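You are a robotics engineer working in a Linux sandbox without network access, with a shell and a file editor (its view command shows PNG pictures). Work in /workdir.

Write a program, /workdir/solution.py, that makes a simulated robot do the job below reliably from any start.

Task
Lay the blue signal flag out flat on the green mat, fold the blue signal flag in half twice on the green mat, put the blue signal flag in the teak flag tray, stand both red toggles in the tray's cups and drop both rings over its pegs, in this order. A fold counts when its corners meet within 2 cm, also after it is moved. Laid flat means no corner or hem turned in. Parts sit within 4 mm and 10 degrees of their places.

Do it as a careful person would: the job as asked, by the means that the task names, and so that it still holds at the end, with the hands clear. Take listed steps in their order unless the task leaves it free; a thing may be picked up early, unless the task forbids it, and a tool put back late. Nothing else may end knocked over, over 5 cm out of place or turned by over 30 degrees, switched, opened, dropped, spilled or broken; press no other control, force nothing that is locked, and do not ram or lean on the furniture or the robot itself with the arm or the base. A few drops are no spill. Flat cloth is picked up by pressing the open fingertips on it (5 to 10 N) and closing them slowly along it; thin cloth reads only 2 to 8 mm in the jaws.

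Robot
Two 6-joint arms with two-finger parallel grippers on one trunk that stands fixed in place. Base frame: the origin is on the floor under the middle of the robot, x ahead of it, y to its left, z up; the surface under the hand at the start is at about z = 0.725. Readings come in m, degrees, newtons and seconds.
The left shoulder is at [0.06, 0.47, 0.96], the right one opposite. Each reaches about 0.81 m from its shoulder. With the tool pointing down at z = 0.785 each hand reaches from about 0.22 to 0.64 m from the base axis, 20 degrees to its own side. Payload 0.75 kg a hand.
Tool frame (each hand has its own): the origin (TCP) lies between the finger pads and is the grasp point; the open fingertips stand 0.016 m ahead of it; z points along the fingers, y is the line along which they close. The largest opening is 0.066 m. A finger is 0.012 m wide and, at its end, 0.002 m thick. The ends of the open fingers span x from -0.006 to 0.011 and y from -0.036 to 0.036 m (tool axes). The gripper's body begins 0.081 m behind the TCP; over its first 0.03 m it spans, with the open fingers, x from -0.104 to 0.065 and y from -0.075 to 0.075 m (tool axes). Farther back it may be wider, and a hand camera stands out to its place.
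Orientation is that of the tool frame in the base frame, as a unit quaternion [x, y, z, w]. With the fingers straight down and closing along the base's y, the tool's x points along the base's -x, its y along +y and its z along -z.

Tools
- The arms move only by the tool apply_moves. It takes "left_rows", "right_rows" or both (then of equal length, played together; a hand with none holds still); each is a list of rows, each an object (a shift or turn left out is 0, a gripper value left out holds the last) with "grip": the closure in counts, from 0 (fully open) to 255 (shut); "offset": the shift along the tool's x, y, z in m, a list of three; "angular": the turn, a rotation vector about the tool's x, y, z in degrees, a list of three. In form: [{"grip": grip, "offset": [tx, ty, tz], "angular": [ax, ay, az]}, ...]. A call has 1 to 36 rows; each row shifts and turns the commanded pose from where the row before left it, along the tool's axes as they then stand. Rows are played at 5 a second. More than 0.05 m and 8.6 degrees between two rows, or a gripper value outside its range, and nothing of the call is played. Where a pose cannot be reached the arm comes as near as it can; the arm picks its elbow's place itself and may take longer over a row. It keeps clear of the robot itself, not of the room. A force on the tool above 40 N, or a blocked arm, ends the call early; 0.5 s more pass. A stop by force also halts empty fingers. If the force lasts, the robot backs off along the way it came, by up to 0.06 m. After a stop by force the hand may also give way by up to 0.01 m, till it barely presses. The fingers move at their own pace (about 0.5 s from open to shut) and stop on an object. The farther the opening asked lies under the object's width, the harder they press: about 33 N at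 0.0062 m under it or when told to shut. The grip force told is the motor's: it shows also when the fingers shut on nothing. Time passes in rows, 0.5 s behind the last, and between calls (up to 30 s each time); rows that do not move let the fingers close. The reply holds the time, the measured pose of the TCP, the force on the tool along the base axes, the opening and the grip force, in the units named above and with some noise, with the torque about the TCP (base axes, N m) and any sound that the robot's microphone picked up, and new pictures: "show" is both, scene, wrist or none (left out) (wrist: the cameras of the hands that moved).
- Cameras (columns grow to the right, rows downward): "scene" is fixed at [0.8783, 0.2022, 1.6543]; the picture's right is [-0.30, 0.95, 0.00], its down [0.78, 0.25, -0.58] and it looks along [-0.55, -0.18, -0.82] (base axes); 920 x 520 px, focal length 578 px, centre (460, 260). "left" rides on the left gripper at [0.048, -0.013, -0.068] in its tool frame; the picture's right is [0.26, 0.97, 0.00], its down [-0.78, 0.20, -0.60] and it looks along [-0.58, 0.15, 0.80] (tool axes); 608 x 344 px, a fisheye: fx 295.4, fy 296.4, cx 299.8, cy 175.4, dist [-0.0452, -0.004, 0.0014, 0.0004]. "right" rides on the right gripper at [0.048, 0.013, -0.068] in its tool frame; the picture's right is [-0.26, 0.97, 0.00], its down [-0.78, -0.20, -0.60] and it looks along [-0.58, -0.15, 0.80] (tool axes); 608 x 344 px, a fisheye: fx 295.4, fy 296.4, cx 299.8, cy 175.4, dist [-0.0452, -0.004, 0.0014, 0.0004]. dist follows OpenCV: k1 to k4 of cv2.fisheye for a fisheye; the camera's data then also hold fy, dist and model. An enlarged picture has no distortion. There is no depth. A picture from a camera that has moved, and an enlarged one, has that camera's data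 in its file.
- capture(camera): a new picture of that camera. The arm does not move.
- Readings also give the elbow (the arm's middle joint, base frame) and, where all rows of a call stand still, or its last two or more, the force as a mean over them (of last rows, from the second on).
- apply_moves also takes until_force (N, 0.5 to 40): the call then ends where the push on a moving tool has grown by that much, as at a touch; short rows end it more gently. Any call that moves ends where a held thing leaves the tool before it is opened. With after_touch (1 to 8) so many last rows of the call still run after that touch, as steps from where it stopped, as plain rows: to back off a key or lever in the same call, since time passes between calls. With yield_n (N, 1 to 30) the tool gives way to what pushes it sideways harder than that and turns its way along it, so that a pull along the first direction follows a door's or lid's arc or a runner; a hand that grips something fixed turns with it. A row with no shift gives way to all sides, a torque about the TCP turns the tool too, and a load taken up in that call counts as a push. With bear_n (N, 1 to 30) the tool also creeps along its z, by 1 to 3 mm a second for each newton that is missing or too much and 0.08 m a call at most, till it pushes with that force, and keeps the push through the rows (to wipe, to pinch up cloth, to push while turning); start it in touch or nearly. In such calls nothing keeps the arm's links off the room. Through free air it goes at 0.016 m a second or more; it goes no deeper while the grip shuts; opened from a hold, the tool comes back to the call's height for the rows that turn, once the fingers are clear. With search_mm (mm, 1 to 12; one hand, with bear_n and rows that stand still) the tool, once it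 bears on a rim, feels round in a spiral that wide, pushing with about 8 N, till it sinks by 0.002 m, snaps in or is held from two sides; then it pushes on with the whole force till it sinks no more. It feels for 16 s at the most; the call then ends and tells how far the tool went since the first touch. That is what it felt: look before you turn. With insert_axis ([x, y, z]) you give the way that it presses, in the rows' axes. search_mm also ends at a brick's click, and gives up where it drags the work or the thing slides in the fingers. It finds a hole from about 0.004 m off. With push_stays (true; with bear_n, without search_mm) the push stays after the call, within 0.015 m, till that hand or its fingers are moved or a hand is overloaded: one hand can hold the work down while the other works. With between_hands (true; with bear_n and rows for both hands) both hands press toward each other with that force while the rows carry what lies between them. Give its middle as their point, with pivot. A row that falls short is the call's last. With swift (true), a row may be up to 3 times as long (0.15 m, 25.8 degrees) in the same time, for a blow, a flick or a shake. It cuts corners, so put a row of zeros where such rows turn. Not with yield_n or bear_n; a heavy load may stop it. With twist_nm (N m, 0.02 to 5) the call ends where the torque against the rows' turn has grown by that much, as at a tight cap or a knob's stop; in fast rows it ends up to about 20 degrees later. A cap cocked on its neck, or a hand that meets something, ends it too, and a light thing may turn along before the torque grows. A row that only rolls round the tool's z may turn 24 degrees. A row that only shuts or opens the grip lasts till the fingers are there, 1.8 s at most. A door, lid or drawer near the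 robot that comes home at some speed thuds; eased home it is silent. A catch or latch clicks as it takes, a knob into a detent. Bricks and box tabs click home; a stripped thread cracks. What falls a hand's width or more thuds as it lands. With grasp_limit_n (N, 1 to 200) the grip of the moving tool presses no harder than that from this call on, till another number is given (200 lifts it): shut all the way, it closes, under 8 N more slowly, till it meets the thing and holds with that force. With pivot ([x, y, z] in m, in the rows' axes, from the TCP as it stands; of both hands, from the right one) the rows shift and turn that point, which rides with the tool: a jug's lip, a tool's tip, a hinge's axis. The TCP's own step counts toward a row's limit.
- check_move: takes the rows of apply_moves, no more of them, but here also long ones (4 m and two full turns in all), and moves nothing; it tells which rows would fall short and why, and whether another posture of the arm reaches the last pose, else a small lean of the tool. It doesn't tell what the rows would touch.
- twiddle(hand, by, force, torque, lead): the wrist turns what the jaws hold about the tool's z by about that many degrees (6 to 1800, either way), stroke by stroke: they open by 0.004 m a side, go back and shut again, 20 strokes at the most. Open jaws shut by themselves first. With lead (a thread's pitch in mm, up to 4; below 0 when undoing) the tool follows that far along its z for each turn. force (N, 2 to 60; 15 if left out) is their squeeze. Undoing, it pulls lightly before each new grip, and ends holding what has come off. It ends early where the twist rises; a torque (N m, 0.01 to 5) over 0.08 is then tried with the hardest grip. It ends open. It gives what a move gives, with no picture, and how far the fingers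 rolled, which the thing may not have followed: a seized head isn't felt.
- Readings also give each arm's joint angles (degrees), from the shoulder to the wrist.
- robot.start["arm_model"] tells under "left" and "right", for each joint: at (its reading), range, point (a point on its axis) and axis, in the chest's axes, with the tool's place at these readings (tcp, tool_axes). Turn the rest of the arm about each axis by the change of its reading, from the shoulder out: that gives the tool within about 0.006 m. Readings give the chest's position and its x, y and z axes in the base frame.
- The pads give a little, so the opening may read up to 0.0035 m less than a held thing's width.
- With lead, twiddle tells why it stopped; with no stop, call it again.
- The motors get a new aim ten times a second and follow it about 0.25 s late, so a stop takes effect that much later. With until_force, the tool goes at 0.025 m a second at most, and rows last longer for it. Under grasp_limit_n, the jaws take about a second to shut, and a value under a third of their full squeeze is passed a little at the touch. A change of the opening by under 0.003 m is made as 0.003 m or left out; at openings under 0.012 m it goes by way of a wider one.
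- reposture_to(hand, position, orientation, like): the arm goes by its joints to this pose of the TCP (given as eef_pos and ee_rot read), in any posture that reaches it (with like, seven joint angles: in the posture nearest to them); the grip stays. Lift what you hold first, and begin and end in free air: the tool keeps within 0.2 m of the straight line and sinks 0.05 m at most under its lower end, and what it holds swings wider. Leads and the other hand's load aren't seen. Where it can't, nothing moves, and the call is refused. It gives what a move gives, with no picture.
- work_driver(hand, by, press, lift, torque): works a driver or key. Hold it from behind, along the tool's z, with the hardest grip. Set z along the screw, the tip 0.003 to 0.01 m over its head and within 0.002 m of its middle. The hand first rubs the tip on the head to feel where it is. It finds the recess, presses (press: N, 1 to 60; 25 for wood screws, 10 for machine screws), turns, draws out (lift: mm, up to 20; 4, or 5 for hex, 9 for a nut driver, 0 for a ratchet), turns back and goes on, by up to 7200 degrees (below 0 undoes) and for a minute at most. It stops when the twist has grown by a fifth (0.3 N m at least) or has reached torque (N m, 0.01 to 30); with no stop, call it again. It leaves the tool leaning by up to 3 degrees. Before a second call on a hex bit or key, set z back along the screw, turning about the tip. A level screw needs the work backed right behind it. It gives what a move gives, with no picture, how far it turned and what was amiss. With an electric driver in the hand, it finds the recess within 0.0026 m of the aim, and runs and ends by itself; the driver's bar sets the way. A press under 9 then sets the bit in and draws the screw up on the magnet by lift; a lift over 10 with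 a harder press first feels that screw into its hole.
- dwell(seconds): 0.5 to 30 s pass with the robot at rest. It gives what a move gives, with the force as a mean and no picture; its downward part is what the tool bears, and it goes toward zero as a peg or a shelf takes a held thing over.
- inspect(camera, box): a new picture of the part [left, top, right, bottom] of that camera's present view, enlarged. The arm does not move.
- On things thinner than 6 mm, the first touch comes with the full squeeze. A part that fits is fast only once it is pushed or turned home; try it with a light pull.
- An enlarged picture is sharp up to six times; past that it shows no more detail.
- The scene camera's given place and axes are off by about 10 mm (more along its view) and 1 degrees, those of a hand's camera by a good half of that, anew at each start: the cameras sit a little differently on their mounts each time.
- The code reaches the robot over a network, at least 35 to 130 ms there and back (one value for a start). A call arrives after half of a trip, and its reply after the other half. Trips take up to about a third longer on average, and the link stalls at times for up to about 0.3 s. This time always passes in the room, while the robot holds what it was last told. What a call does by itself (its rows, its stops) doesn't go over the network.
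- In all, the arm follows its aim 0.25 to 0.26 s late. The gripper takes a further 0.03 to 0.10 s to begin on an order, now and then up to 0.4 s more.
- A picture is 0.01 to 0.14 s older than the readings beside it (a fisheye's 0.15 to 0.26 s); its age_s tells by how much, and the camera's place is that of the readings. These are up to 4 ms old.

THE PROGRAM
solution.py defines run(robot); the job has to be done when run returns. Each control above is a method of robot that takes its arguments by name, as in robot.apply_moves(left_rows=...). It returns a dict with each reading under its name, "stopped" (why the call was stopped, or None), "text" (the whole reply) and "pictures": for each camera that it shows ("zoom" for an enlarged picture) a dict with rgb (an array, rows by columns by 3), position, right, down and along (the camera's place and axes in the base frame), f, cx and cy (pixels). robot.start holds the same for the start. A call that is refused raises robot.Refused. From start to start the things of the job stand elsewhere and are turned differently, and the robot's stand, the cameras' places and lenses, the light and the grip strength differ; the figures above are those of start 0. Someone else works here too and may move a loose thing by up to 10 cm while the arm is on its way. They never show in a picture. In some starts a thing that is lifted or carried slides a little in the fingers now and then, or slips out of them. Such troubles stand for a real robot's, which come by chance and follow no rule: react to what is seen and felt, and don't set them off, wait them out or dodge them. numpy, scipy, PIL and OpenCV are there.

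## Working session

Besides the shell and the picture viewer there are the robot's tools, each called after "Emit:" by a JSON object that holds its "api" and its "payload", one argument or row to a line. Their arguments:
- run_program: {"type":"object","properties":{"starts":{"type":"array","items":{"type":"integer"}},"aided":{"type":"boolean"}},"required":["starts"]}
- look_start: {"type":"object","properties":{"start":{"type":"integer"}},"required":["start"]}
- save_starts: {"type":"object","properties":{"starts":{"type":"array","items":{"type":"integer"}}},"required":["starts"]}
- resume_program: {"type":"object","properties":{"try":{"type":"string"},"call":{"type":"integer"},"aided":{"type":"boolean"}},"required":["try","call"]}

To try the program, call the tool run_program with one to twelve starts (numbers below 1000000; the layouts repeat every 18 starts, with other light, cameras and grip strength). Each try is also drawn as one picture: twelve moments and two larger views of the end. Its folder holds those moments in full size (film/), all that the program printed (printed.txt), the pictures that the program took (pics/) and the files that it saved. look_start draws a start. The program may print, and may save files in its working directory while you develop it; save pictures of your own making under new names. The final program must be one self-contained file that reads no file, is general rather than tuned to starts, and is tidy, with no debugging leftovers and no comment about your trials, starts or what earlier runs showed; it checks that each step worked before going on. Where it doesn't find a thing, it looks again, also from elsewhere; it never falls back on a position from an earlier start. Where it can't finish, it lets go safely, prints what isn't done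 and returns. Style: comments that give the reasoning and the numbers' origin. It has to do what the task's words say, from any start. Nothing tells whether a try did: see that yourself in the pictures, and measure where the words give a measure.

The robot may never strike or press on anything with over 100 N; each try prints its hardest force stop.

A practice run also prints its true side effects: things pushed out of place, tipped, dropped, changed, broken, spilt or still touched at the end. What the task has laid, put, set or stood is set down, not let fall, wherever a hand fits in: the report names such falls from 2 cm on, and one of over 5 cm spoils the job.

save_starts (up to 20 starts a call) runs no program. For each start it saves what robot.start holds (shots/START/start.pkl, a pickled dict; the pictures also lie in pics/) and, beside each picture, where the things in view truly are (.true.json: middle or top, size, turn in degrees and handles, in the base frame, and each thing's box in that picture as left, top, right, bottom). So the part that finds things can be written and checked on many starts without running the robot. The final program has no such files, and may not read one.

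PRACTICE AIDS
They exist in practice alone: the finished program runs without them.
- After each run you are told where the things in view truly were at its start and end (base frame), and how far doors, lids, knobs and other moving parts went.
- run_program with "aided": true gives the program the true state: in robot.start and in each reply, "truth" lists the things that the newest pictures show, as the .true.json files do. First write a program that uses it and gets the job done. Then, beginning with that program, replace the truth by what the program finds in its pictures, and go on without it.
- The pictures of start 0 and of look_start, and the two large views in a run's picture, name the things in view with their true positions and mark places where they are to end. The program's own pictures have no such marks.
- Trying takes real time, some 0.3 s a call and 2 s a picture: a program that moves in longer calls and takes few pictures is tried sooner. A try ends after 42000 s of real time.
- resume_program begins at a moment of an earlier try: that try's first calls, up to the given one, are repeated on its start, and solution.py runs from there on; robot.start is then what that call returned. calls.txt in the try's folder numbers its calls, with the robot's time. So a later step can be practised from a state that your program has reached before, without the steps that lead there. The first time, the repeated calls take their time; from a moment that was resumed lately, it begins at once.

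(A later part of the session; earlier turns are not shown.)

```bash
cd /workdir; ls -t dev/*.py | head -40 | tr '\n' ' '; echo; ls runs/032_start216 runs/032_start216/* | head -60 | tr '\n' ' '; for r in 031 032; do for d in runs/${r}_*; do echo $d $(grep -h '^mode' $d/log.txt); grep -h -E '^(P|Q|S) ' $d/log.txt | tail -5 | cut -c1-170; done; done
```

```text
dev/dry8.py dev/sol.py dev/g1.py dev/dry7.py dev/f1.py dev/devtools.py dev/p3.py dev/tp.py dev/p2.py dev/p1.py dev/dry6.py dev/z2.py dev/z1.py dev/zcommon.py dev/chain.py dev/y10.py dev/y9.py dev/y8.py dev/y7.py dev/y6.py dev/ycommon.py dev/y5.py dev/y4_old.py dev/y4.py dev/lint.py dev/y3.py dev/y2.py dev/t_cal.py dev/t_side.py dev/y1.py dev/t_hair.py dev/t_corner.py dev/t_tray.py dev/build.py dev/meas.py dev/xc3.py dev/x18.py dev/x17.py dev/x16.py dev/xc2.py 
runs/032_start216/calls.txt runs/032_start216/film.png runs/032_start216/log.txt runs/032_start216/printed.txt runs/032_start216/s01_trayr.jpg runs/032_start216/s02_trayr.jpg runs/032_start216/s03_sidesl.jpg runs/032_start216/s04_sidesr.jpg runs/032_start216/s05_sidesl.jpg runs/032_start216/s06_sidesr.jpg runs/032_start216/s07_scoopedr.jpg runs/032_start216/s08_hangr.jpg runs/032_start216/s09_beforer.jpg runs/032_start216/s10_inr.jpg runs/032_start216/s11_shutr.jpg runs/032_start216/s12_dragr.jpg runs/032_start216/s13_2at72l.jpg runs/032_start216/s14_at72r.jpg runs/032_start216/s15_2laidl.jpg runs/032_start216/s16_2openl.jpg runs/032_start216/s17_FOLD2l.jpg runs/032_start216/s18_PATr.jpg runs/032_start216/solution.py runs/032_start216/views.pkl  runs/032_start216: calls.txt film film.png log.txt pics printed.txt s01_trayr.jpg s02_trayr.jpg s03_sidesl.jpg s04_sidesr.jpg s05_sidesl.jpg s06_sidesr.jpg s07_scoopedr.jpg s08_hangr.jpg s09_beforer.jpg s10_inr.jpg s11_shutr.jpg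 s12_dragr.jpg s13_2at72l.jpg s14_at72r.jpg s15_2laidl.jpg s16_2openl.jpg s17_FOLD2l.jpg s18_PATr.jpg solution.py views.pkl  runs/032_start216/film: 00_0s.png 01_2s.png 02_11s.png 03_20s.png 04_32s.png 05_49s.png runs/031_start216 mode kind=free push=0.032 inset=0.01 force=6.0 tilt=37 lean=0 deep=0.014 back=0.0 h2=0.01 short=0.018
S 2drag    t117 r[267,-271,179]w1.8 C [[366,-25,2],[286,-278,169],[285,-279,175],[366,-34,11]] d03 13 d12 6 MAX 318 open 0.33 top 0.91 
S 2laid    t132 r[309,18,64]w1.4 C [[330,47,2],[340,6,60],[333,11,63],[330,41,13]] d03 13 d12 9 MAX 72 open 0.24 top 0.796 
S 2open    t134 r[309,11,41]w8.4 C [[330,47,2],[354,22,12],[346,34,11],[328,43,9]] d03 8 d12 14 MAX 36 open 0.26 top 0.75 
S FOLD2    t138 r[305,-28,81]w8.4 C [[330,47,2],[354,22,13],[345,34,12],[328,43,9]] d03 8 d12 15 MAX 36 open 0.26 top 0.75 
S PAT      t153 C [[330,47,2],[355,20,12],[346,32,12],[328,43,8]] d03 7 d12 15 MAX 38 open 0.26 top 0.748 
runs/031_start217 mode kind=pin push=0.032 inset=0.01 force=6.0 tilt=30 lean=0 deep=0.014 back=0.0 h2=0.01 short=0.018
S 2drag    t94 r[317,-270,178]w2.2 C [[384,-34,2],[313,-269,171],[337,-275,213],[382,-43,12]] d03 14 d12 49 MAX 324 open 0.3 top 0.938 
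S 2laid    t109 r[354,-34,10]w2.0 C [[364,-13,0],[352,-36,4],[374,-29,46],[358,-14,4]] d03 7 d12 48 MAX 50 open 0.23 top 0.771 
S 2open    t110 r[351,-41,3]w8.1 C [[362,-16,0],[353,-42,6],[370,-33,46],[356,-17,2]] d03 6 d12 44 MAX 50 open 0.23 top 0.771 
S FOLD2    t114 r[353,-70,79]w8.1 C [[364,6,1],[355,-17,9],[364,32,16],[358,5,6]] d03 8 d12 50 MAX 50 open 0.24 top 0.751 
S PAT      t129 C [[364,6,1],[355,-16,9],[364,32,16],[358,5,5]] d03 7 d12 49 MAX 49 open 0.24 top 0.75 
runs/031_start218 mode kind=two push=0.032 inset=0.01 force=6.0 tilt=37 lean=0 deep=0.014 back=0.012 h2=0.01 short=0.018
P arch    t101 L short/in/z [5, 10] [2, 16] R [1, -2] [0, 0] at [382, 192] [318, -176] 0.47 0.742
P back    t116 L short/in/z [5, 9] [3, 16] R [0, 0] [0, 0] at [382, 192] [318, -175] 0.47 0.742
P pushed  t126 L short/in/z [7, 10] [2, 17] R [2, -2] [1, 0] at [392, 167] [271, -181] 0.46 0.743
P arch    t132 L short/in/z [7, 9] [3, 17] R [2, -3] [1, 0] at [392, 166] [267, -182] 0.47 0.743
P back    t149 L short/in/z [6, 8] [3, 16] R [2, -3] [1, 0] at [392, 166] [267, -182] 0.47 0.742
runs/031_start219 mode kind=free push=0.044 inset=0.01 force=6.0 tilt=30 lean=0 deep=0.014 back=0.012 h2=0.01 short=0.018
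S 2drag    t91 r[323,-271,176]w1.5 C [[383,-35,3],[330,-286,174],[341,-273,179],[385,-43,12]] d03 12 d12 18 MAX 308 open 0.33 top 0.919 
S 2laid    t105 r[334,-41,8]w1.5 C [[385,-19,2],[438,-135,12],[351,-47,11],[384,-22,9]] d03 8 d12 124 MAX 128 open 0.28 top 0.768 
S 2open    t106 r[334,-47,5]w7.4 C [[385,-20,3],[439,-139,12],[351,-54,13],[384,-26,14]] d03 13 d12 122 MAX 131 open 0.28 top 0.766 
S FOLD2    t109 r[336,-75,78]w7.4 C [[386,-3,2],[440,-119,11],[347,-27,17],[386,-8,12]] d03 11 d12 131 MAX 131 open 0.28 top 0.766 
S PAT      t124 C [[386,-4,3],[440,-120,11],[348,-28,17],[386,-9,11]] d03 9 d12 130 MAX 130 open 0.28 top 0.766 
runs/031_start220 mode kind=pin push=0.044 inset=0.01 force=6.0 tilt=37 lean=0 deep=0.014 back=0.0 h2=0.01 short=0.018
S 2drag    t98 r[294,-272,177]w2.0 C [[356,-48,2],[302,-273,181],[314,-277,214],[356,-55,15]] d03 15 d12 35 MAX 315 open 0.27 top 0.939 
S 2laid    t112 r[329,-50,13]w2.0 C [[340,-32,2],[336,-48,18],[348,-34,48],[338,-37,14]] d03 13 d12 35 MAX 47 open 0.22 top 0.773 
S 2open    t114 r[326,-56,4]w7.7 C [[340,-33,1],[333,-53,19],[344,-40,46],[338,-34,6]] d03 5 d12 32 MAX 46 open 0.22 top 0.771 
S FOLD2    t117 r[328,-87,76]w7.7 C [[340,-14,1],[332,-22,15],[343,14,7],[337,-15,2]] d03 3 d12 38 MAX 38 open 0.23 top 0.754 
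S PAT      t133 C [[339,-14,1],[332,-21,14],[343,13,7],[337,-15,2]] d03 2 d12 36 MAX 36 open 0.24 top 0.754 
runs/031_start221 mode kind=two push=0.044 inset=0.01 force=6.0 tilt=30 lean=0 deep=0.014 back=0.0 h2=0.01 short=0.018
S 2drag    t99 r[289,-272,177]w2.1 C [[358,-34,2],[307,-281,171],[307,-278,182],[362,-41,15]] d03 15 d12 11 MAX 307 open 0.29 top 0.921 
S 2laid    t114 r[331,-27,21]w2.1 C [[349,-6,2],[347,-39,20],[347,-35,30],[349,-9,15]] d03 13 d12 11 MAX 40 open 0.21 top 0.766 
S 2open    t115 r[326,-39,6]w7.8 C [[346,-9,0],[348,-48,3],[343,-50,15],[346,-9,6]] d03 6 d12 13 MAX 44 open 0.21 top 0.768 
S FOLD2    t119 r[326,-68,74]w7.8 C [[345,10,1],[351,-21,17],[350,-10,28],[345,10,7]] d03 6 d12 16 MAX 35 open 0.22 top 0.754 
S PAT      t134 C [[345,10,1],[351,-21,17],[350,-11,28],[345,10,6]] d03 5 d12 15 MAX 35 open 0.22 top 0.754 
runs/031_start222 mode kind=free push=0.032 inset=0.018 force=6.0 tilt=37 lean=0 deep=0.014 back=0.012 h2=0.01 short=0.018
P arch    t71 L short/in/z [-1, 7] [3, 16] R [-7, 0] [0, 1] at [374, 168] [338, -210] 0.47 0.743
P back    t86 L short/in/z [-3, 10] [3, 15] R [-6, 16] [1, 0] at [380, 143] [339, -233] 0.47 0.743
P pushed  t97 L short/in/z [-3, 11] [3, 15] R [0, 16] [0, 1] at [389, 133] [308, -236] 0.47 0.743
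P arch    t100 L short/in/z [-3, 10] [3, 15] R [-1, 14] [1, 1] at [390, 132] [307, -236] 0.47 0.744
P back    t117 L short/in/z [-3, 14] [3, 16] R [-1, 22] [1, 1] at [388, 104] [302, -264] 0.47 0.744
runs/031_start223 mode kind=pin push=0.032 inset=0.018 force=6.0 tilt=30 lean=0 deep=0.014 back=0.012 h2=0.01 short=0.018
S 2drag    t110 r[325,-247,179]w2.0 C [[379,-14,2],[327,-250,173],[344,-252,212],[379,-21,13]] d03 13 d12 43 MAX 319 open 0.29 top 0.937 
S 2laid    t123 r[359,-17,10]w2.0 C [[366,5,2],[358,-19,6],[375,-11,44],[364,4,5]] d03 4 d12 42 MAX 46 open 0.23 top 0.769 
S 2open    t124 r[358,-21,2]w8.4 C [[366,4,0],[357,-25,3],[377,-24,36],[364,3,4]] d03 5 d12 39 MAX 47 open 0.23 top 0.763 
S FOLD2    t128 r[358,-51,79]w8.4 C [[365,22,2],[358,-5,13],[375,29,28],[363,21,5]] d03 4 d12 41 MAX 41 open 0.24 top 0.753 
S PAT      t141 C [[362,20,1],[355,-8,13],[372,25,29],[360,19,5]] d03 5 d12 40 MAX 40 open 0.24 top 0.754 
runs/031_start224 mode kind=two push=0.032 inset=0.018 force=6.0 tilt=37 lean=0 deep=0.014 back=0.0 h2=0.01 short=0.018
S 2drag    t97 r[288,-272,178]w2.2 C [[363,-31,3],[308,-275,168],[301,-274,174],[356,-39,17]] d03 18 d12 9 MAX 304 open 0.32 top 0.909 
S 2laid    t113 r[332,-17,32]w2.2 C [[348,7,3],[349,-26,19],[342,-21,24],[340,-2,20]] d03 21 d12 10 MAX 37 open 0.22 top 0.78 
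S 2open    t115 r[330,-25,14]w8.5 C [[348,7,3],[348,-36,2],[339,-34,5],[339,3,10]] d03 12 d12 10 MAX 43 open 0.22 top 0.773 
S FOLD2    t118 r[327,-59,78]w8.5 C [[347,12,3],[347,-27,3],[340,-26,10],[337,7,12]] d03 14 d12 10 MAX 39 open 0.22 top 0.773 
S PAT      t134 C [[347,12,3],[347,-27,3],[339,-27,9],[337,7,12]] d03 14 d12 10 MAX 40 open 0.22 top 0.773 
runs/031_start228 mode kind=free push=0.044 inset=0.018 force=6.0 tilt=30 lean=0 deep=0.014 back=0.0 h2=0.01 short=0.018
P arch    t76 L short/in/z [-6, 9] [3, 13] R [0, -2] [0, 0] at [372, 258] [312, -117] 0.43 0.742
P back    t93 L short/in/z [-5, 9] [3, 13] R [1, -2] [0, 0] at [374, 260] [313, -111] 0.43 0.742
P pushed  t103 L short/in/z [-4, 10] [3, 13] R [2, -2] [0, 0] at [386, 243] [265, -117] 0.43 0.742
P arch    t107 L short/in/z [-4, 9] [3, 14] R [1, -2] [0, 0] at [387, 241] [263, -117] 0.44 0.742
P back    t121 L short/in/z [-4, 9] [3, 14] R [1, -2] [0, 0] at [387, 241] [263, -117] 0.44 0.742
runs/031_start230 mode kind=pin push=0.044 inset=0.018 force=6.0 tilt=37 lean=0 deep=0.014 back=0.012 h2=0.01 short=0.018
S 2drag    t90 r[314,-273,177]w2.1 C [[376,-29,3],[308,-275,174],[334,-272,206],[371,-35,11]] d03 11 d12 41 MAX 319 open 0.32 top 0.931 
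S 2laid    t106 r[352,-10,35]w2.1 C [[362,15,3],[349,-15,29],[374,1,56],[356,10,13]] d03 13 d12 40 MAX 56 open 0.24 top 0.782 
S 2open    t108 r[351,-17,22]w6.5 C [[362,16,1],[350,-27,7],[364,-11,38],[354,14,5]] d03 9 d12 38 MAX 46 open 0.24 top 0.763 
S FOLD2    t111 r[346,-58,70]w6.4 C [[358,29,2],[348,-7,5],[363,13,28],[351,27,5]] d03 8 d12 34 MAX 37 open 0.25 top 0.753 
S PAT      t126 C [[358,28,2],[348,-8,5],[363,12,29],[350,26,5]] d03 9 d12 35 MAX 37 open 0.25 top 0.754 
runs/031_start232 mode kind=two push=0.044 inset=0.018 force=6.0 tilt=30 lean=0 deep=0.014 back=0.012 h2=0.01 short=0.018
S 2drag    t97 r[281,-193,176]w2.1 C [[371,43,3],[300,-201,170],[297,-202,172],[372,37,12]] d03 11 d12 4 MAX 307 open 0.32 top 0.914 
S 2laid    t112 r[325,50,181]w2.1 C [[361,127,4],[342,36,167],[340,38,171],[361,123,12]] d03 9 d12 5 MAX 190 open 0.21 top 0.911 
S 2open    t117 r[344,72,61]w7.2 C [[360,153,3],[335,-21,15],[364,37,8],[360,149,14]] d03 12 d12 65 MAX 176 open 0.21 top 0.773 
S FOLD2    t121 r[334,31,71]w7.2 C [[360,171,3],[337,-3,15],[366,55,7],[360,166,15]] d03 13 d12 65 MAX 176 open 0.21 top 0.774 
S PAT      t133 C [[359,168,3],[335,-6,16],[365,56,5],[359,163,14]] d03 12 d12 70 MAX 176 open 0.21 top 0.774 
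runs/032_start216 mode inset=0.04 top=0.09 slant=0.03 psi=0 lam=48 along=0.045 force=6.0 ff=0.0 lean2=30 h2=0.012 short=0.014
S 2drag    t110 r[362,-256,176]w2.1 C [[413,-17,3],[400,-281,162],[399,-251,204],[407,-23,15]] d03 15 d12 52 MAX 309 open 0.3 top 0.929 
S 2at72    t119 r[367,-57,59]w2.1 C [[415,-19,3],[408,-86,69],[407,-36,76],[409,-24,12]] d03 12 d12 50 MAX 94 open 0.23 top 0.803 
S 2laid    t124 r[380,-27,12]w2.1 C [[434,-16,2],[426,-48,22],[420,-7,31],[426,-15,6]] d03 9 d12 42 MAX 42 open 0.23 top 0.761 
S 2open    t125 r[380,-22,11]w14.0 C [[434,-16,2],[426,-40,30],[418,5,19],[426,-14,6]] d03 9 d12 47 MAX 47 open 0.23 top 0.761 
S FOLD2    t129 r[379,-72,77]w14.0 C [[432,10,2],[423,-12,31],[416,32,16],[424,11,4]] d03 8 d12 47 MAX 47 open 0.23 top 0.76 
runs/032_start217 mode inset=0.06 top=0.09 slant=0.03 psi=15 lam=48 along=0.045 force=6.0 ff=0.0 lean2=30 h2=0.012 short=0.014
S 2drag    t99 r[371,-257,176]w1.7 C [[423,-3,2],[364,-338,39],[415,-260,195],[429,-20,16]] d03 23 d12 182 MAX 342 open 0.33 top 0.92 
S 2at72    t108 r[365,-48,59]w1.7 C [[424,-5,2],[471,-57,4],[400,-15,62],[429,-22,19]] d03 25 d12 101 MAX 101 open 0.25 top 0.799 
S 2laid    t114 r[375,-27,9]w1.7 C [[437,-9,1],[484,-65,4],[385,7,2],[440,-20,12]] d03 16 d12 122 MAX 122 open 0.25 top 0.758 
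S 2open    t115 r[375,-19,11]w14.3 C [[437,-9,2],[484,-65,4],[389,8,1],[440,-20,11]] d03 15 d12 120 MAX 120 open 0.26 top 0.757 
S FOLD2    t119 r[375,-70,75]w14.3 C [[437,15,2],[484,-42,4],[390,32,4],[441,3,11]] d03 16 d12 120 MAX 120 open 0.26 top 0.757 
runs/032_start218 mode inset=0.04 top=0.108 slant=0.015 psi=25 lam=48 along=0.035 force=6.0 ff=0.0 lean2=30 h2=0.012 short=0.014
S 2drag    t108 r[363,-221,175]w1.8 C [[396,30,3],[382,-254,38],[386,-240,201],[397,19,15]] d03 16 d12 164 MAX 335 open 0.36 top 0.926 
S 2at72    t118 r[375,-11,58]w1.8 C [[396,29,3],[396,-115,14],[401,-16,89],[397,19,13]] d03 14 d12 124 MAX 144 open 0.26 top 0.814 
S 2laid    t122 r[382,17,13]w1.8 C [[410,36,3],[396,-101,11],[406,7,44],[410,27,11]] d03 12 d12 113 MAX 138 open 0.25 top 0.773 
S 2open    t123 r[382,22,12]w13.8 C [[410,36,3],[395,-102,11],[405,30,43],[409,29,10]] d03 10 d12 136 MAX 139 open 0.25 top 0.772 
S FOLD2    t127 r[382,-28,77]w13.8 C [[410,58,3],[400,-81,11],[403,54,42],[410,49,12]] d03 13 d12 139 MAX 140 open 0.26 top 0.772 
runs/032_start219 mode inset=0.06 top=0.108 slant=0.015 psi=0 lam=48 along=0.035 force=6.0 ff=0.0 lean2=30 h2=0.012 short=0.014
S 2drag    t94 r[362,-259,175]w1.5 C [[403,-30,3],[402,-250,191],[386,-251,208],[398,-36,13]] d03 13 d12 23 MAX 302 open 0.3 top 0.933 
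S 2at72    t102 r[366,-70,60]w1.5 C [[403,-32,3],[405,-55,69],[390,-52,86],[398,-38,12]] d03 12 d12 23 MAX 86 open 0.23 top 0.811 
S 2laid    t107 r[383,-44,12]w1.5 C [[421,-27,1],[417,-28,25],[402,-20,36],[414,-27,3]] d03 7 d12 20 MAX 40 open 0.23 top 0.762 
S 2open    t108 r[383,-39,10]w13.6 C [[421,-27,2],[415,-18,15],[400,-4,22],[414,-28,2]] d03 7 d12 22 MAX 37 open 0.23 top 0.761 
S FOLD2    t111 r[381,-90,75]w13.6 C [[418,-1,2],[410,9,12],[392,25,6],[412,-2,2]] d03 6 d12 25 MAX 37 open 0.23 top 0.76 
runs/032_start220 mode inset=0.04 top=0.09 slant=0.03 psi=15 lam=48 along=0.045 force=6.0 ff=0.2 lean2=30 h2=0.012 short=0.014
S 2drag    t108 r[351,-257,178]w1.8 C [[405,6,2],[368,-290,17],[382,-268,204],[404,-9,12]] d03 18 d12 189 MAX 341 open 0.37 top 0.929 
S 2at72    t118 r[359,-37,57]w1.8 C [[405,6,2],[456,-104,2],[389,-18,75],[404,-10,11]] d03 18 d12 131 MAX 131 open 0.29 top 0.801 
S 2laid    t122 r[345,-9,12]w1.8 C [[406,10,2],[461,-96,3],[374,8,35],[403,-1,9]] d03 13 d12 139 MAX 139 open 0.28 top 0.772 
S 2open    t123 r[344,-5,10]w13.8 C [[406,10,2],[461,-96,3],[369,23,25],[404,-2,9]] d03 14 d12 152 MAX 152 open 0.29 top 0.771 
S FOLD2    t127 r[343,-53,79]w13.8 C [[406,27,2],[459,-78,3],[368,47,12],[403,17,8]] d03 12 d12 155 MAX 155 open 0.29 top 0.771 
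runs/032_start221 mode inset=0.06 top=0.09 slant=0.03 psi=25 lam=48 along=0.045 force=6.0 ff=0.2 lean2=30 h2=0.012 short=0.014
P drawn   t54 L short/in/z [-230, 87] [0, 13] R [-76, -42] [7, 0] at [318, 148] [288, -221] 0.66 0.75
P free    t58 L short/in/z [-230, 85] [0, 12] R [-83, -45] [4, 0] at [318, 148] [287, -221] 0.67 0.753
P FOLD1   t58 L short/in/z [-230, 85] [0, 12] R [-83, -45] [4, 0] at [318, 148] [287, -221] 0.67 0.753
P scooped t79 L short/in/z [-230, 85] [0, 12] R [-83, -45] [4, 0] at [318, 148] [287, -221] 0.67 0.753
P alone   t102 L short/in/z [-230, 85] [0, 12] R [-83, -45] [4, 0] at [318, 148] [287, -221] 0.67 0.753
runs/032_start222 mode inset=0.04 top=0.108 slant=0.015 psi=0 lam=48 along=0.035 force=9.0 ff=0.2 lean2=20 h2=0.012 short=0.014
S 2drag    t103 r[354,-259,175]w1.5 C [[375,-44,3],[379,-279,179],[379,-249,200],[372,-51,15]] d03 14 d12 37 MAX 294 open 0.26 top 0.925 
S 2at72    t112 r[350,-79,58]w1.5 C [[375,-44,3],[373,-96,70],[373,-60,76],[372,-50,15]] d03 14 d12 36 MAX 85 open 0.2 top 0.815 
S 2laid    t117 r[353,-57,10]w1.5 C [[378,-41,1],[376,-74,22],[370,-36,29],[372,-41,2]] d03 6 d12 39 MAX 39 open 0.2 top 0.773 
S 2open    t118 r[354,-52,13]w14.1 C [[378,-41,2],[380,-56,32],[369,-24,18],[373,-41,3]] d03 5 d12 37 MAX 37 open 0.2 top 0.777 
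S FOLD2    t122 r[353,-100,77]w14.1 C [[375,-18,1],[366,-21,31],[366,4,5],[369,-19,2]] d03 6 d12 36 MAX 36 open 0.21 top 0.766 
runs/032_start223 mode inset=0.06 top=0.108 slant=0.015 psi=15 lam=48 along=0.035 force=9.0 ff=0.2 lean2=20 h2=0.012 short=0.014
S 2drag    t114 r[355,-224,175]w1.6 C [[382,0,3],[395,-250,166],[383,-220,203],[384,-10,16]] d03 17 d12 49 MAX 299 open 0.3 top 0.928 
S 2at72    t123 r[351,-38,59]w1.6 C [[382,-1,2],[388,-56,66],[374,-21,82],[383,-11,18]] d03 19 d12 41 MAX 85 open 0.2 top 0.817 
S 2laid    t128 r[356,-12,11]w1.6 C [[385,10,1],[387,-15,21],[376,7,33],[385,8,3]] d03 3 d12 27 MAX 33 open 0.21 top 0.758 
S 2open    t129 r[357,-9,10]w13.6 C [[385,10,1],[389,-13,21],[369,14,36],[384,8,3]] d03 3 d12 37 MAX 39 open 0.21 top 0.761 
S FOLD2    t133 r[357,-54,76]w13.6 C [[384,36,2],[385,18,25],[375,45,8],[383,35,3]] d03 2 d12 33 MAX 33 open 0.21 top 0.759 
runs/032_start224 mode inset=0.04 top=0.09 slant=0.03 psi=25 lam=48 along=0.045 force=9.0 ff=0.0 lean2=20 h2=0.012 short=0.014
S 2drag    t108 r[351,-259,173]w1.5 C [[408,-13,3],[336,-325,39],[401,-249,203],[397,-14,14]] d03 16 d12 192 MAX 322 open 0.33 top 0.928 
S 2at72    t117 r[344,-49,59]w1.5 C [[408,-14,2],[439,-62,4],[389,-17,70],[395,-17,20]] d03 22 d12 94 MAX 94 open 0.26 top 0.802 
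S 2laid    t123 r[347,-26,13]w1.5 C [[415,-15,1],[445,-56,6],[370,16,11],[403,-9,5]] d03 14 d12 104 MAX 104 open 0.26 top 0.764 
S 2open    t124 r[345,-19,11]w13.5 C [[415,-14,1],[445,-56,6],[371,19,2],[402,-9,7]] d03 15 d12 105 MAX 105 open 0.27 top 0.764 
S FOLD2    t128 r[349,-71,77]w13.5 C [[419,1,1],[447,-42,6],[379,37,4],[407,6,8]] d03 15 d12 104 MAX 104 open 0.26 top 0.765 
runs/032_start228 mode inset=0.06 top=0.09 slant=0.03 psi=0 lam=48 along=0.045 force=9.0 ff=0.0 lean2=20 h2=0.012 short=0.014
S 2drag    t122 r[350,-169,172]w1.6 C [[377,73,3],[403,-174,164],[405,-166,147],[375,61,19]] d03 20 d12 19 MAX 296 open 0.28 top 0.915 
S 2at72    t130 r[323,33,59]w1.6 C [[377,72,2],[380,32,53],[372,52,60],[375,62,18]] d03 19 d12 23 MAX 65 open 0.2 top 0.806 
S 2laid    t136 r[377,50,11]w1.6 C [[436,46,1],[417,42,42],[392,77,9],[430,44,11]] d03 12 d12 54 MAX 54 open 0.2 top 0.767 
S 2open    t138 r[375,54,12]w13.6 C [[436,45,2],[421,45,38],[393,77,9],[431,43,10]] d03 10 d12 51 MAX 54 open 0.21 top 0.763 
S FOLD2    t141 r[376,3,74]w13.6 C [[440,70,1],[425,74,34],[395,102,7],[435,69,9]] d03 9 d12 49 MAX 56 open 0.21 top 0.759 
runs/032_start230 mode inset=0.04 top=0.108 slant=0.015 psi=15 lam=48 along=0.035 force=9.0 ff=0.0 lean2=20 h2=0.012 short=0.014
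S 2drag    t116 r[384,-257,173]w2.1 C [[409,-40,3],[406,-275,171],[406,-268,198],[409,-49,15]] d03 15 d12 28 MAX 300 open 0.29 top 0.928 
S 2at72    t125 r[384,-79,58]w2.1 C [[409,-42,2],[408,-96,65],[409,-75,86],[407,-50,17]] d03 17 d12 30 MAX 90 open 0.2 top 0.811 
S 2laid    t131 r[382,-56,11]w2.1 C [[407,-41,1],[406,-71,21],[407,-43,35],[404,-43,3]] d03 4 d12 31 MAX 36 open 0.21 top 0.763 
S 2open    t132 r[381,-53,9]w14.1 C [[407,-41,2],[407,-70,21],[406,-31,29],[404,-43,6]] d03 5 d12 40 MAX 40 open 0.22 top 0.759 
S FOLD2    t136 r[382,-103,77]w14.1 C [[408,-27,1],[410,-38,27],[402,-5,13],[405,-28,3]] d03 4 d12 37 MAX 37 open 0.23 top 0.752 
runs/032_start232 mode inset=0.06 top=0.108 slant=0.015 psi=25 lam=48 along=0.035 force=9.0 ff=0.0 lean2=20 h2=0.012 short=0.014
S 2drag    t103 r[362,-169,172]w1.9 C [[377,62,2],[392,-190,176],[389,-184,183],[380,55,14]] d03 14 d12 10 MAX 307 open 0.27 top 0.92 
S 2at72    t112 r[351,22,57]w1.9 C [[378,59,2],[385,5,64],[381,12,70],[378,53,17]] d03 16 d12 10 MAX 83 open 0.19 top 0.818 
S 2laid    t117 r[347,45,11]w1.9 C [[380,57,2],[371,29,27],[377,41,25],[377,58,2]] d03 3 d12 14 MAX 39 open 0.2 top 0.775 
S 2open    t118 r[347,50,11]w13.9 C [[379,57,1],[370,33,33],[377,54,33],[377,58,3]] d03 3 d12 22 MAX 41 open 0.2 top 0.777 
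S FOLD2    t122 r[349,1,76]w13.9 C [[381,80,1],[369,82,24],[367,95,24],[379,81,1]] d03 2 d12 13 MAX 31 open 0.21 top 0.762 
```

```bash
cd /workdir; for r in 034 036 037; do echo == $r; for d in runs/${r}_*; do echo ${d##*start} $(grep -h '^mode' $d/log.txt | cut -c6-110) "|" $(grep -h -E '^(Q|S) (FOLD2|laid)' $d/log.txt | head -1 | cut -c10-120); done; done
```

```text
== 034
216 mode=45 o2=0.04 depth=0.022 lean=8 f2=9.0 run2=0.08 pull=0.0 o3=0.064 y3=0 carry=0.06 final=0.3 |
217 mode=58 o2=0.036 depth=0.032 lean=30 f2=9.0 run2=0.08 pull=0.0 o3=0.064 y3=0 carry=0.06 final=0.311403761 | t152 MAX 70 at [457,-117] [[-5,-30,19],[14,36,6],[-4,18,0],[-3,-23,26]] open 0.23 top 0.751 w2.0 w1.7
218 mode=35 o2=0.044 depth=0.022 lean=8 f2=9.0 run2=0.08 pull=0.0 o3=0.05 y3=0 carry=0.06 final=0.3 |
219 mode=45 o2=0.04 depth=0.032 lean=30 f2=9.0 run2=0.08 pull=0.0 o3=0.05 y3=0 carry=0.12 final=0.3 | t113 MAX 62 at [451,-103] [[-15,-32,4],[11,24,3],[9,5,4],[-3,2,15]] open 0.23 top 0.756 w2.2 w1.5
220 mode=58 o2=0.036 depth=0.022 lean=8 f2=9.0 run2=0.08 pull=0.0 o3=0.064 y3=0 carry=0.12 final=0.3 | t154 MAX 88 at [467,-42] [[17,5,0],[-17,40,0],[-11,-1,12],[10,-44,2]] open 0.23 top 0.756 w2.0 w31.0
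221 mode=35 o2=0.044 depth=0.032 lean=30 f2=9.0 run2=0.08 pull=0.0 o3=0.064 y3=0 carry=0.12 final=0.3 |
222 mode=45 o2=0.04 depth=0.022 lean=8 f2=9.0 run2=0.08 pull=0.008 o3=0.05 y3=0 carry=0.06 final=0.3 | t133 MAX 111 at [480,-32] [[-18,28,80],[-35,41,93],[1,-49,105],[52,-20,124]] open 0.11 top 1.018 w1.9 w1.1
223 mode=58 o2=0.036 depth=0.032 lean=30 f2=9.0 run2=0.08 pull=0.008 o3=0.05 y3=0 carry=0.06 final=0.3 | t119 MAX 29 at [450,108] [[-8,14,0],[8,4,0],[7,-9,10],[-6,-8,0]] open 0.22 top 0.748 w1.6 w1.8
224 mode=35 o2=0.044 depth=0.022 lean=8 f2=9.0 run2=0.08 pull=0.008 o3=0.064 y3=0 carry=0.06 final=0.3 | t133 MAX 109 at [512,-125] [[40,-9,143],[-45,-11,140],[-47,-6,109],[52,27,137]] open 0.1 top 1.026 w1.8 w1.8
228 mode=45 o2=0.04 depth=0.032 lean=30 f2=9.0 run2=0.08 pull=0.008 o3=0.064 y3=0 carry=0.12 final=0.3 |
230 mode=58 o2=0.036 depth=0.022 lean=8 f2=9.0 run2=0.08 pull=0.008 o3=0.05 y3=0 carry=0.12 final=0.314031431 |
232 mode=35 o2=0.044 depth=0.032 lean=30 f2=9.0 run2=0.08 pull=0.008 o3=0.05 y3=0 carry=0.12 final=0.3 | t143 MAX 154 at [475,44] [[33,-63,0],[15,-66,8],[-14,55,0],[-36,75,0]] open 0.27 top 0.77 w1.6 w1.8
== 036
216 o2=0.044 back=0.085 f2=9.0 run2=0.08 turn=180 ybias=0 carry=0.06 | t109 MAX 158 at [366,38] [[56,13,0],[77,24,20],[-78,-2,0],[-54,-36,0]] open 0.26 top 0.783 w65.5 w1.8
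217 o2=0.058 back=0.07 f2=9.0 run2=0.08 turn=180 ybias=0 carry=0.06 | t102 MAX 133 at [403,-8] [[50,14,0],[55,30,0],[-71,-14,0],[-34,-30,0]] open 0.25 top 0.775 w66.1 w1.7
218 o2=0.044 back=0.055 f2=9.0 run2=0.08 turn=180 ybias=0 carry=0.1 | t99 MAX 126 at [349,142] [[-22,-16,1],[69,47,0],[-39,-18,9],[-8,-14,15]] open 0.22 top 0.777 w2.0 w65.8
219 o2=0.058 back=0.085 f2=9.0 run2=0.08 turn=180 ybias=0 carry=0.1 | t98 MAX 127 at [340,-11] [[29,37,0],[53,34,0],[-59,-4,1],[-25,-66,1]] open 0.25 top 0.771 w65.7 w1.9
220 o2=0.044 back=0.07 f2=9.0 run2=0.08 turn=180 ybias=0 carry=0.06 | t99 MAX 28 at [324,-14] [[8,-1,0],[9,10,0],[-17,-1,0],[-1,-8,0]] open 0.23 top 0.762 w65.5 w2.0
221 o2=0.058 back=0.055 f2=9.0 run2=0.08 turn=180 ybias=0 carry=0.06 | t117 MAX 38 at [324,-33] [[6,16,8],[8,8,12],[-23,-3,6],[9,-20,0]] open 0.21 top 0.767 w65.9 w2.1
222 o2=0.044 back=0.085 f2=12.0 run2=0.08 turn=180 ybias=0 carry=0.1 | t100 MAX 135 at [339,-7] [[55,34,0],[56,32,1],[-64,-12,0],[-47,-54,0]] open 0.27 top 0.762 w66.1 w1.9
223 o2=0.058 back=0.07 f2=12.0 run2=0.08 turn=180 ybias=0 carry=0.1 | t92 MAX 30 at [311,122] [[3,4,0],[7,6,0],[-17,-12,0],[7,2,0]] open 0.22 top 0.766 w2.0 w66.0
224 o2=0.044 back=0.055 f2=12.0 run2=0.08 turn=0 ybias=0 carry=0.06 | t94 MAX 152 at [397,-7] [[-91,52,7],[12,-15,8],[42,-21,3],[36,-17,23]] open 0.25 top 0.77 w66.0 w2.0
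228 o2=0.058 back=0.085 f2=12.0 run2=0.08 turn=0 ybias=0 carry=0.06 | t97 MAX 49 at [427,191] [[8,1,4],[-30,10,7],[7,-5,1],[16,-5,14]] open 0.21 top 0.764 w1.8 w66.0
230 o2=0.044 back=0.07 f2=12.0 run2=0.08 turn=0 ybias=0 carry=0.1 | t90 MAX 147 at [451,-56] [[-53,39,0],[-75,5,5],[70,-24,3],[57,-22,14]] open 0.25 top 0.762 w65.5 w1.9
232 o2=0.058 back=0.055 f2=12.0 run2=0.08 turn=0 ybias=0 carry=0.1 | t89 MAX 35 at [467,151] [[4,2,5],[-9,13,6],[11,-16,1],[-7,2,13]] open 0.22 top 0.769 w2.2 w66.0
== 037
216 o2=0.065 back=0.075 pre=None f2=10.0 run2=0.08 turn=180 ybias=0 carry=0.07 ov=0.05 | t100 MAX 53 at [313,17] [[3,12,0],[-1,7,1],[-27,-15,0],[25,-5,0]] open 0.23 top 0.759 w66.1 w2.8
217 o2=0.065 back=0.075 pre=0 f2=10.0 run2=0.08 turn=180 ybias=0 carry=0.07 ov=0.05 | t132 MAX 30 at [362,29] [[-6,12,0],[11,5,2],[-1,2,2],[-3,-19,0]] open 0.2 top 0.76 w66.1 w2.2
218 o2=0.065 back=0.075 pre=0.05 f2=10.0 run2=0.08 turn=180 ybias=0 carry=0.07 ov=0.05 | t113 MAX 31 at [360,129] [[16,3,0],[-8,2,0],[-15,5,0],[8,-10,0]] open 0.21 top 0.757 w2.2 w66.0
219 o2=0.065 back=0.058 pre=None f2=10.0 run2=0.08 turn=180 ybias=0 carry=0.07 ov=0.05 | t96 MAX 54 at [312,2] [[14,19,0],[-7,10,0],[-18,7,0],[11,-35,0]] open 0.22 top 0.767 w65.7 w1.9
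220 o2=0.065 back=0.058 pre=0 f2=10.0 run2=0.08 turn=180 ybias=0 carry=0.07 ov=0.05 | t132 MAX 24 at [334,17] [[5,1,0],[5,8,0],[-16,-3,0],[6,-7,0]] open 0.21 top 0.766 w66.0 w2.5
221 o2=0.065 back=0.058 pre=0.05 f2=10.0 run2=0.08 turn=180 ybias=0 carry=0.07 ov=0.05 |
222 o2=0.065 back=0.075 pre=None f2=10.0 run2=0.08 turn=180 ybias=0 carry=0.07 ov=0.064 | t115 MAX 29 at [334,28] [[0,-2,0],[4,10,0],[-11,7,0],[8,-15,0]] open 0.21 top 0.766 w65.7 w2.3
223 o2=0.065 back=0.075 pre=0 f2=10.0 run2=0.08 turn=180 ybias=0 carry=0.07 ov=0.064 | t111 MAX 30 at [308,96] [[-4,9,0],[-5,8,1],[-3,1,2],[13,-16,0]] open 0.18 top 0.763 w2.4 w66.0
224 o2=0.065 back=0.075 pre=0.05 f2=10.0 run2=0.08 turn=180 ybias=0 carry=0.07 ov=0.064 | t126 MAX 48 at [310,2] [[-3,5,0],[-3,12,0],[-5,14,0],[10,-32,0]] open 0.19 top 0.762 w66.0 w2.2
228 o2=0.065 back=0.058 pre=None f2=10.0 run2=0.08 turn=180 ybias=0 carry=0.07 ov=0.064 | t107 MAX 18 at [330,170] [[9,3,0],[-4,5,0],[-9,0,1],[4,-8,0]] open 0.21 top 0.759 w1.6 w66.0
230 o2=0.065 back=0.058 pre=0 f2=10.0 run2=0.08 turn=180 ybias=0 carry=0.07 ov=0.064 | t126 MAX 29 at [347,11] [[7,2,0],[6,-10,2],[-13,12,0],[-1,-6,0]] open 0.19 top 0.766 w66.0 w2.0
232 o2=0.065 back=0.058 pre=0.05 f2=10.0 run2=0.08 turn=180 ybias=0 carry=0.07 ov=0.064 | t112 MAX 19 at [311,147] [[0,-2,0],[5,7,0],[-2,6,0],[-4,-10,0]] open 0.17 top 0.783 w2.2 w65.9
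```

```bash
cd /workdir; for r in 038 039 040; do echo == $r; for d in runs/${r}_*; do echo ${d##*start} $(grep -h '^mode' $d/log.txt | cut -c6-110) "|" $(grep -h -E '^(Q|S) ' $d/log.txt | cut -c3-100 | awk '{print $1,$4,$6,$9}' | head -4); done; done; ls dev/*.py | tr '\n' ' '
```

```text
== 038
216 o2=0.065 back=0.058 f2=10.0 ybias=0 delta=-5 | flat=False [[282,142,0],[273,-112,11],[573,-104,0],[577,91,2]] 299 MAX flat=False [[271,184,0],[270,-172,10],[569,-183,0],[569,185,13]] 298 MAX flat=True [[271,185,0],[272,-182,9],[571,-185,0],[568,185,13]] 297 MAX hang 65 [446,18] 0.08
217 o2=0.065 back=0.058 f2=10.0 ybias=0 delta=0 | flat=False [[323,92,0],[314,-162,11],[614,-154,0],[618,41,2]] 299 MAX flat=True [[280,175,0],[278,-192,11],[577,-202,0],[580,168,13]] 300 MAX hang 65 [438,-3] 0.08 fast0 32 [457,-7] 0.18
218 o2=0.065 back=0.058 f2=10.0 ybias=0 delta=5 | flat=False [[278,193,0],[269,-61,11],[569,-53,0],[573,142,2]] 299 MAX flat=True [[270,211,0],[270,-158,12],[568,-163,0],[569,202,13]] 299 MAX hang 71 [442,36] 0.1 pre0 95 [447,99] 0.24
219 o2=0.065 back=0.058 f2=10.0 ybias=0 delta=-5 | flat=False [[268,91,0],[259,-163,11],[559,-155,0],[563,40,2]] 299 MAX flat=True [[268,171,0],[271,-196,10],[569,-197,0],[567,168,12]] 299 MAX hang 80 [451,-17] 0.08 fast0 29 [453,-6] 0.22
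220 o2=0.065 back=0.058 f2=10.0 ybias=0 delta=0 | flat=False [[286,90,0],[277,-164,11],[577,-156,0],[581,39,2]] 299 MAX flat=True [[268,171,0],[272,-196,10],[572,-197,0],[567,172,13]] 299 MAX hang 80 [461,-28] 0.09 pre0 106 [450,-13] 0.21
221 o2=0.065 back=0.058 f2=10.0 ybias=0 delta=5 | flat=False [[281,91,0],[272,-163,11],[572,-155,0],[576,40,2]] 299 MAX flat=True [[269,169,0],[276,-201,11],[576,-201,0],[568,173,12]] 299 MAX hang 61 [449,-7] 0.08 fast0 31 [461,1] 0.22
222 o2=0.065 back=0.058 f2=10.0 ybias=0 delta=-5 | flat=False [[277,89,0],[268,-165,11],[568,-157,0],[572,38,2]] 299 MAX flat=True [[269,170,0],[274,-198,10],[573,-196,0],[568,169,12]] 299 MAX hang 62 [454,-8] 0.07 pre0 35 [445,-6] 0.19
223 o2=0.065 back=0.058 f2=10.0 ybias=0 delta=0 | flat=False [[278,190,0],[268,-63,11],[568,-55,0],[573,138,2]] 300 MAX flat=False [[259,144,0],[276,-167,18],[573,-157,0],[559,143,11]] 300 MAX flat=True [[268,209,0],[274,-159,17],[571,-162,0],[567,207,13]] 299 MAX hang 82 [443,33] 0.09
224 o2=0.065 back=0.058 f2=10.0 ybias=0 delta=5 | flat=False [[282,91,0],[273,-163,11],[573,-155,0],[577,40,2]] 299 MAX flat=True [[270,168,0],[276,-198,14],[575,-193,0],[569,167,12]] 299 MAX hang 86 [446,2] 0.08 pre0 56 [459,-18] 0.21
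228 o2=0.065 back=0.058 f2=10.0 ybias=0 delta=-5 | flat=False [[275,244,0],[266,-10,11],[566,-2,0],[570,193,2]] 299 MAX flat=True [[272,267,0],[270,-106,12],[569,-111,0],[568,260,12]] 296 MAX hang 71 [448,75] 0.09 fast0 37 [445,145] 0.21
230 o2=0.065 back=0.058 f2=10.0 ybias=0 delta=0 | flat=False [[326,43,0],[317,-211,11],[617,-203,0],[621,-8,2]] 299 MAX flat=True [[278,133,0],[279,-241,11],[579,-243,0],[572,133,11]] 294 MAX hang 56 [425,-40] 0.07 pre0 59 [450,-11] 0.2
232 o2=0.065 back=0.058 f2=10.0 ybias=0 delta=5 | flat=False [[281,245,0],[272,-9,11],[572,-1,0],[576,194,2]] 299 MAX flat=True [[274,265,0],[269,-109,11],[568,-114,0],[573,253,14]] 300 MAX hang 78 [454,89] 0.08 fast0 78 [466,142] 0.23
== 039
216 back=0.045 swing=now kink=0 | flat=False [[282,142,0],[273,-112,11],[573,-104,0],[577,91,2]] 299 MAX flat=False [[271,185,0],[271,-174,10],[570,-183,0],[568,183,17]] 297 MAX flat=True [[274,186,0],[272,-184,11],[571,-188,0],[566,183,18]] 293 MAX shut 299 [446,-43] 0.36
217 back=0.06 swing=now kink=0 | flat=False [[323,92,0],[314,-162,11],[614,-154,0],[618,41,2]] 299 MAX flat=True [[278,176,0],[277,-191,10],[577,-198,0],[578,174,12]] 300 MAX shut 298 [450,-50] 0.36 hang 73 [436,-20] 0.08
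218 back=0.08 swing=now kink=0 | flat=False [[278,193,0],[269,-61,11],[569,-53,0],[573,142,2]] 299 MAX flat=True [[270,209,0],[269,-159,11],[569,-161,0],[569,203,12]] 299 MAX shut 316 [439,-7] 0.37 hang 53 [434,-2] 0.07
219 back=0.045 swing=fast kink=0 | flat=False [[268,91,0],[259,-163,11],[559,-155,0],[563,40,2]] 299 MAX flat=True [[270,172,0],[271,-196,11],[570,-196,0],[569,165,13]] 299 MAX shut 288 [475,-49] 0.39 hang 66 [468,-37] 0.09
220 back=0.06 swing=fast kink=0 | flat=False [[286,90,0],[277,-164,11],[577,-156,0],[581,39,2]] 299 MAX flat=True [[269,168,0],[272,-196,10],[572,-198,0],[568,169,11]] 299 MAX shut 291 [461,-60] 0.39 hang 50 [451,-45] 0.09
221 back=0.08 swing=fast kink=0 | flat=False [[281,91,0],[272,-163,11],[572,-155,0],[576,40,2]] 299 MAX flat=True [[267,171,0],[274,-202,16],[571,-202,0],[560,170,18]] 294 MAX shut 315 [429,-42] 0.36 hang 59 [427,-33] 0.08
222 back=0.045 swing=now kink=1 | flat=False [[277,89,0],[268,-165,11],[568,-157,0],[572,38,2]] 299 MAX flat=True [[265,171,0],[272,-200,10],[572,-194,0],[565,170,13]] 300 MAX kink 378 [440,-19] 0.44 shut 294 [452,-63] 0.36
223 back=0.06 swing=now kink=1 | flat=False [[278,190,0],[269,-63,11],[568,-55,0],[573,138,2]] 300 MAX flat=True [[270,205,0],[266,-169,11],[565,-174,0],[565,189,12]] 296 MAX
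224 back=0.08 swing=now kink=1 | flat=False [[282,91,0],[273,-163,11],[573,-155,0],[577,40,2]] 299 MAX flat=True [[268,174,0],[275,-197,14],[574,-191,0],[567,167,14]] 299 MAX kink 379 [445,-18] 0.46 shut 306 [449,-46] 0.38
228 back=0.045 swing=fast kink=1 | flat=False [[275,244,0],[266,-10,11],[566,-2,0],[570,193,2]] 299 MAX flat=True [[267,266,0],[272,-107,12],[571,-107,0],[565,267,12]] 298 MAX
230 back=0.06 swing=fast kink=1 | flat=False [[326,43,0],[317,-211,11],[617,-203,0],[621,-8,2]] 299 MAX flat=False [[279,133,0],[282,-237,11],[582,-240,0],[577,135,11]] 298 MAX flat=False [[296,123,16],[299,-199,10],[570,-252,0],[583,122,11]] 287 MAX flat=False [[301,115,0],[283,-218,7],[548,-255,0],[555,112,11]] 254 MAX
232 back=0.08 swing=fast kink=1 | flat=False [[281,245,0],[272,-9,11],[572,-1,0],[576,194,2]] 299 MAX flat=True [[273,267,0],[269,-107,14],[567,-114,0],[572,254,12]] 300 MAX kink 378 [432,82] 0.45 shut 301 [436,50] 0.36
== 040
216 |
217 |
218 |
219 |
220 |
221 |
222 |
223 |
224 |
228 |
230 |
232 |
dev/an12.py dev/beam.py dev/build.py dev/cal1.py dev/cal2.py dev/cal3.py dev/cal4.py dev/cal5.py dev/carve.py dev/chain.py dev/col.py dev/devtools.py dev/dry6.py dev/dry7.py dev/dry8.py dev/f1.py dev/fake.py dev/g1.py dev/layouts.py dev/lint.py dev/meas.py dev/mont.py dev/p1.py dev/p2.py dev/p3.py dev/plan2.py dev/replay.py dev/sheet.py dev/sol.py dev/stiff.py dev/stiff2.py dev/t_cal.py dev/t_corner.py dev/t_hair.py dev/t_side.py dev/t_tray.py dev/tp.py dev/vis.py dev/x1.py dev/x10.py dev/x11.py dev/x12.py dev/x13.py dev/x14.py dev/x15.py dev/x16.py dev/x17.py dev/x18.py dev/x2.py dev/x3.py dev/x4.py dev/x5.py dev/x6.py dev/x7.py dev/x8.py dev/x9.py dev/xc2.py dev/xc3.py dev/xcommon.py dev/xlib.py dev/y1.py dev/y10.py dev/y2.py dev/y3.py dev/y4.py dev/y4_old.py dev/y5.py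 dev/y6.py dev/y7.py dev/y8.py dev/y9.py dev/ycommon.py dev/z1.py dev/z2.py dev/zcommon.py 
```

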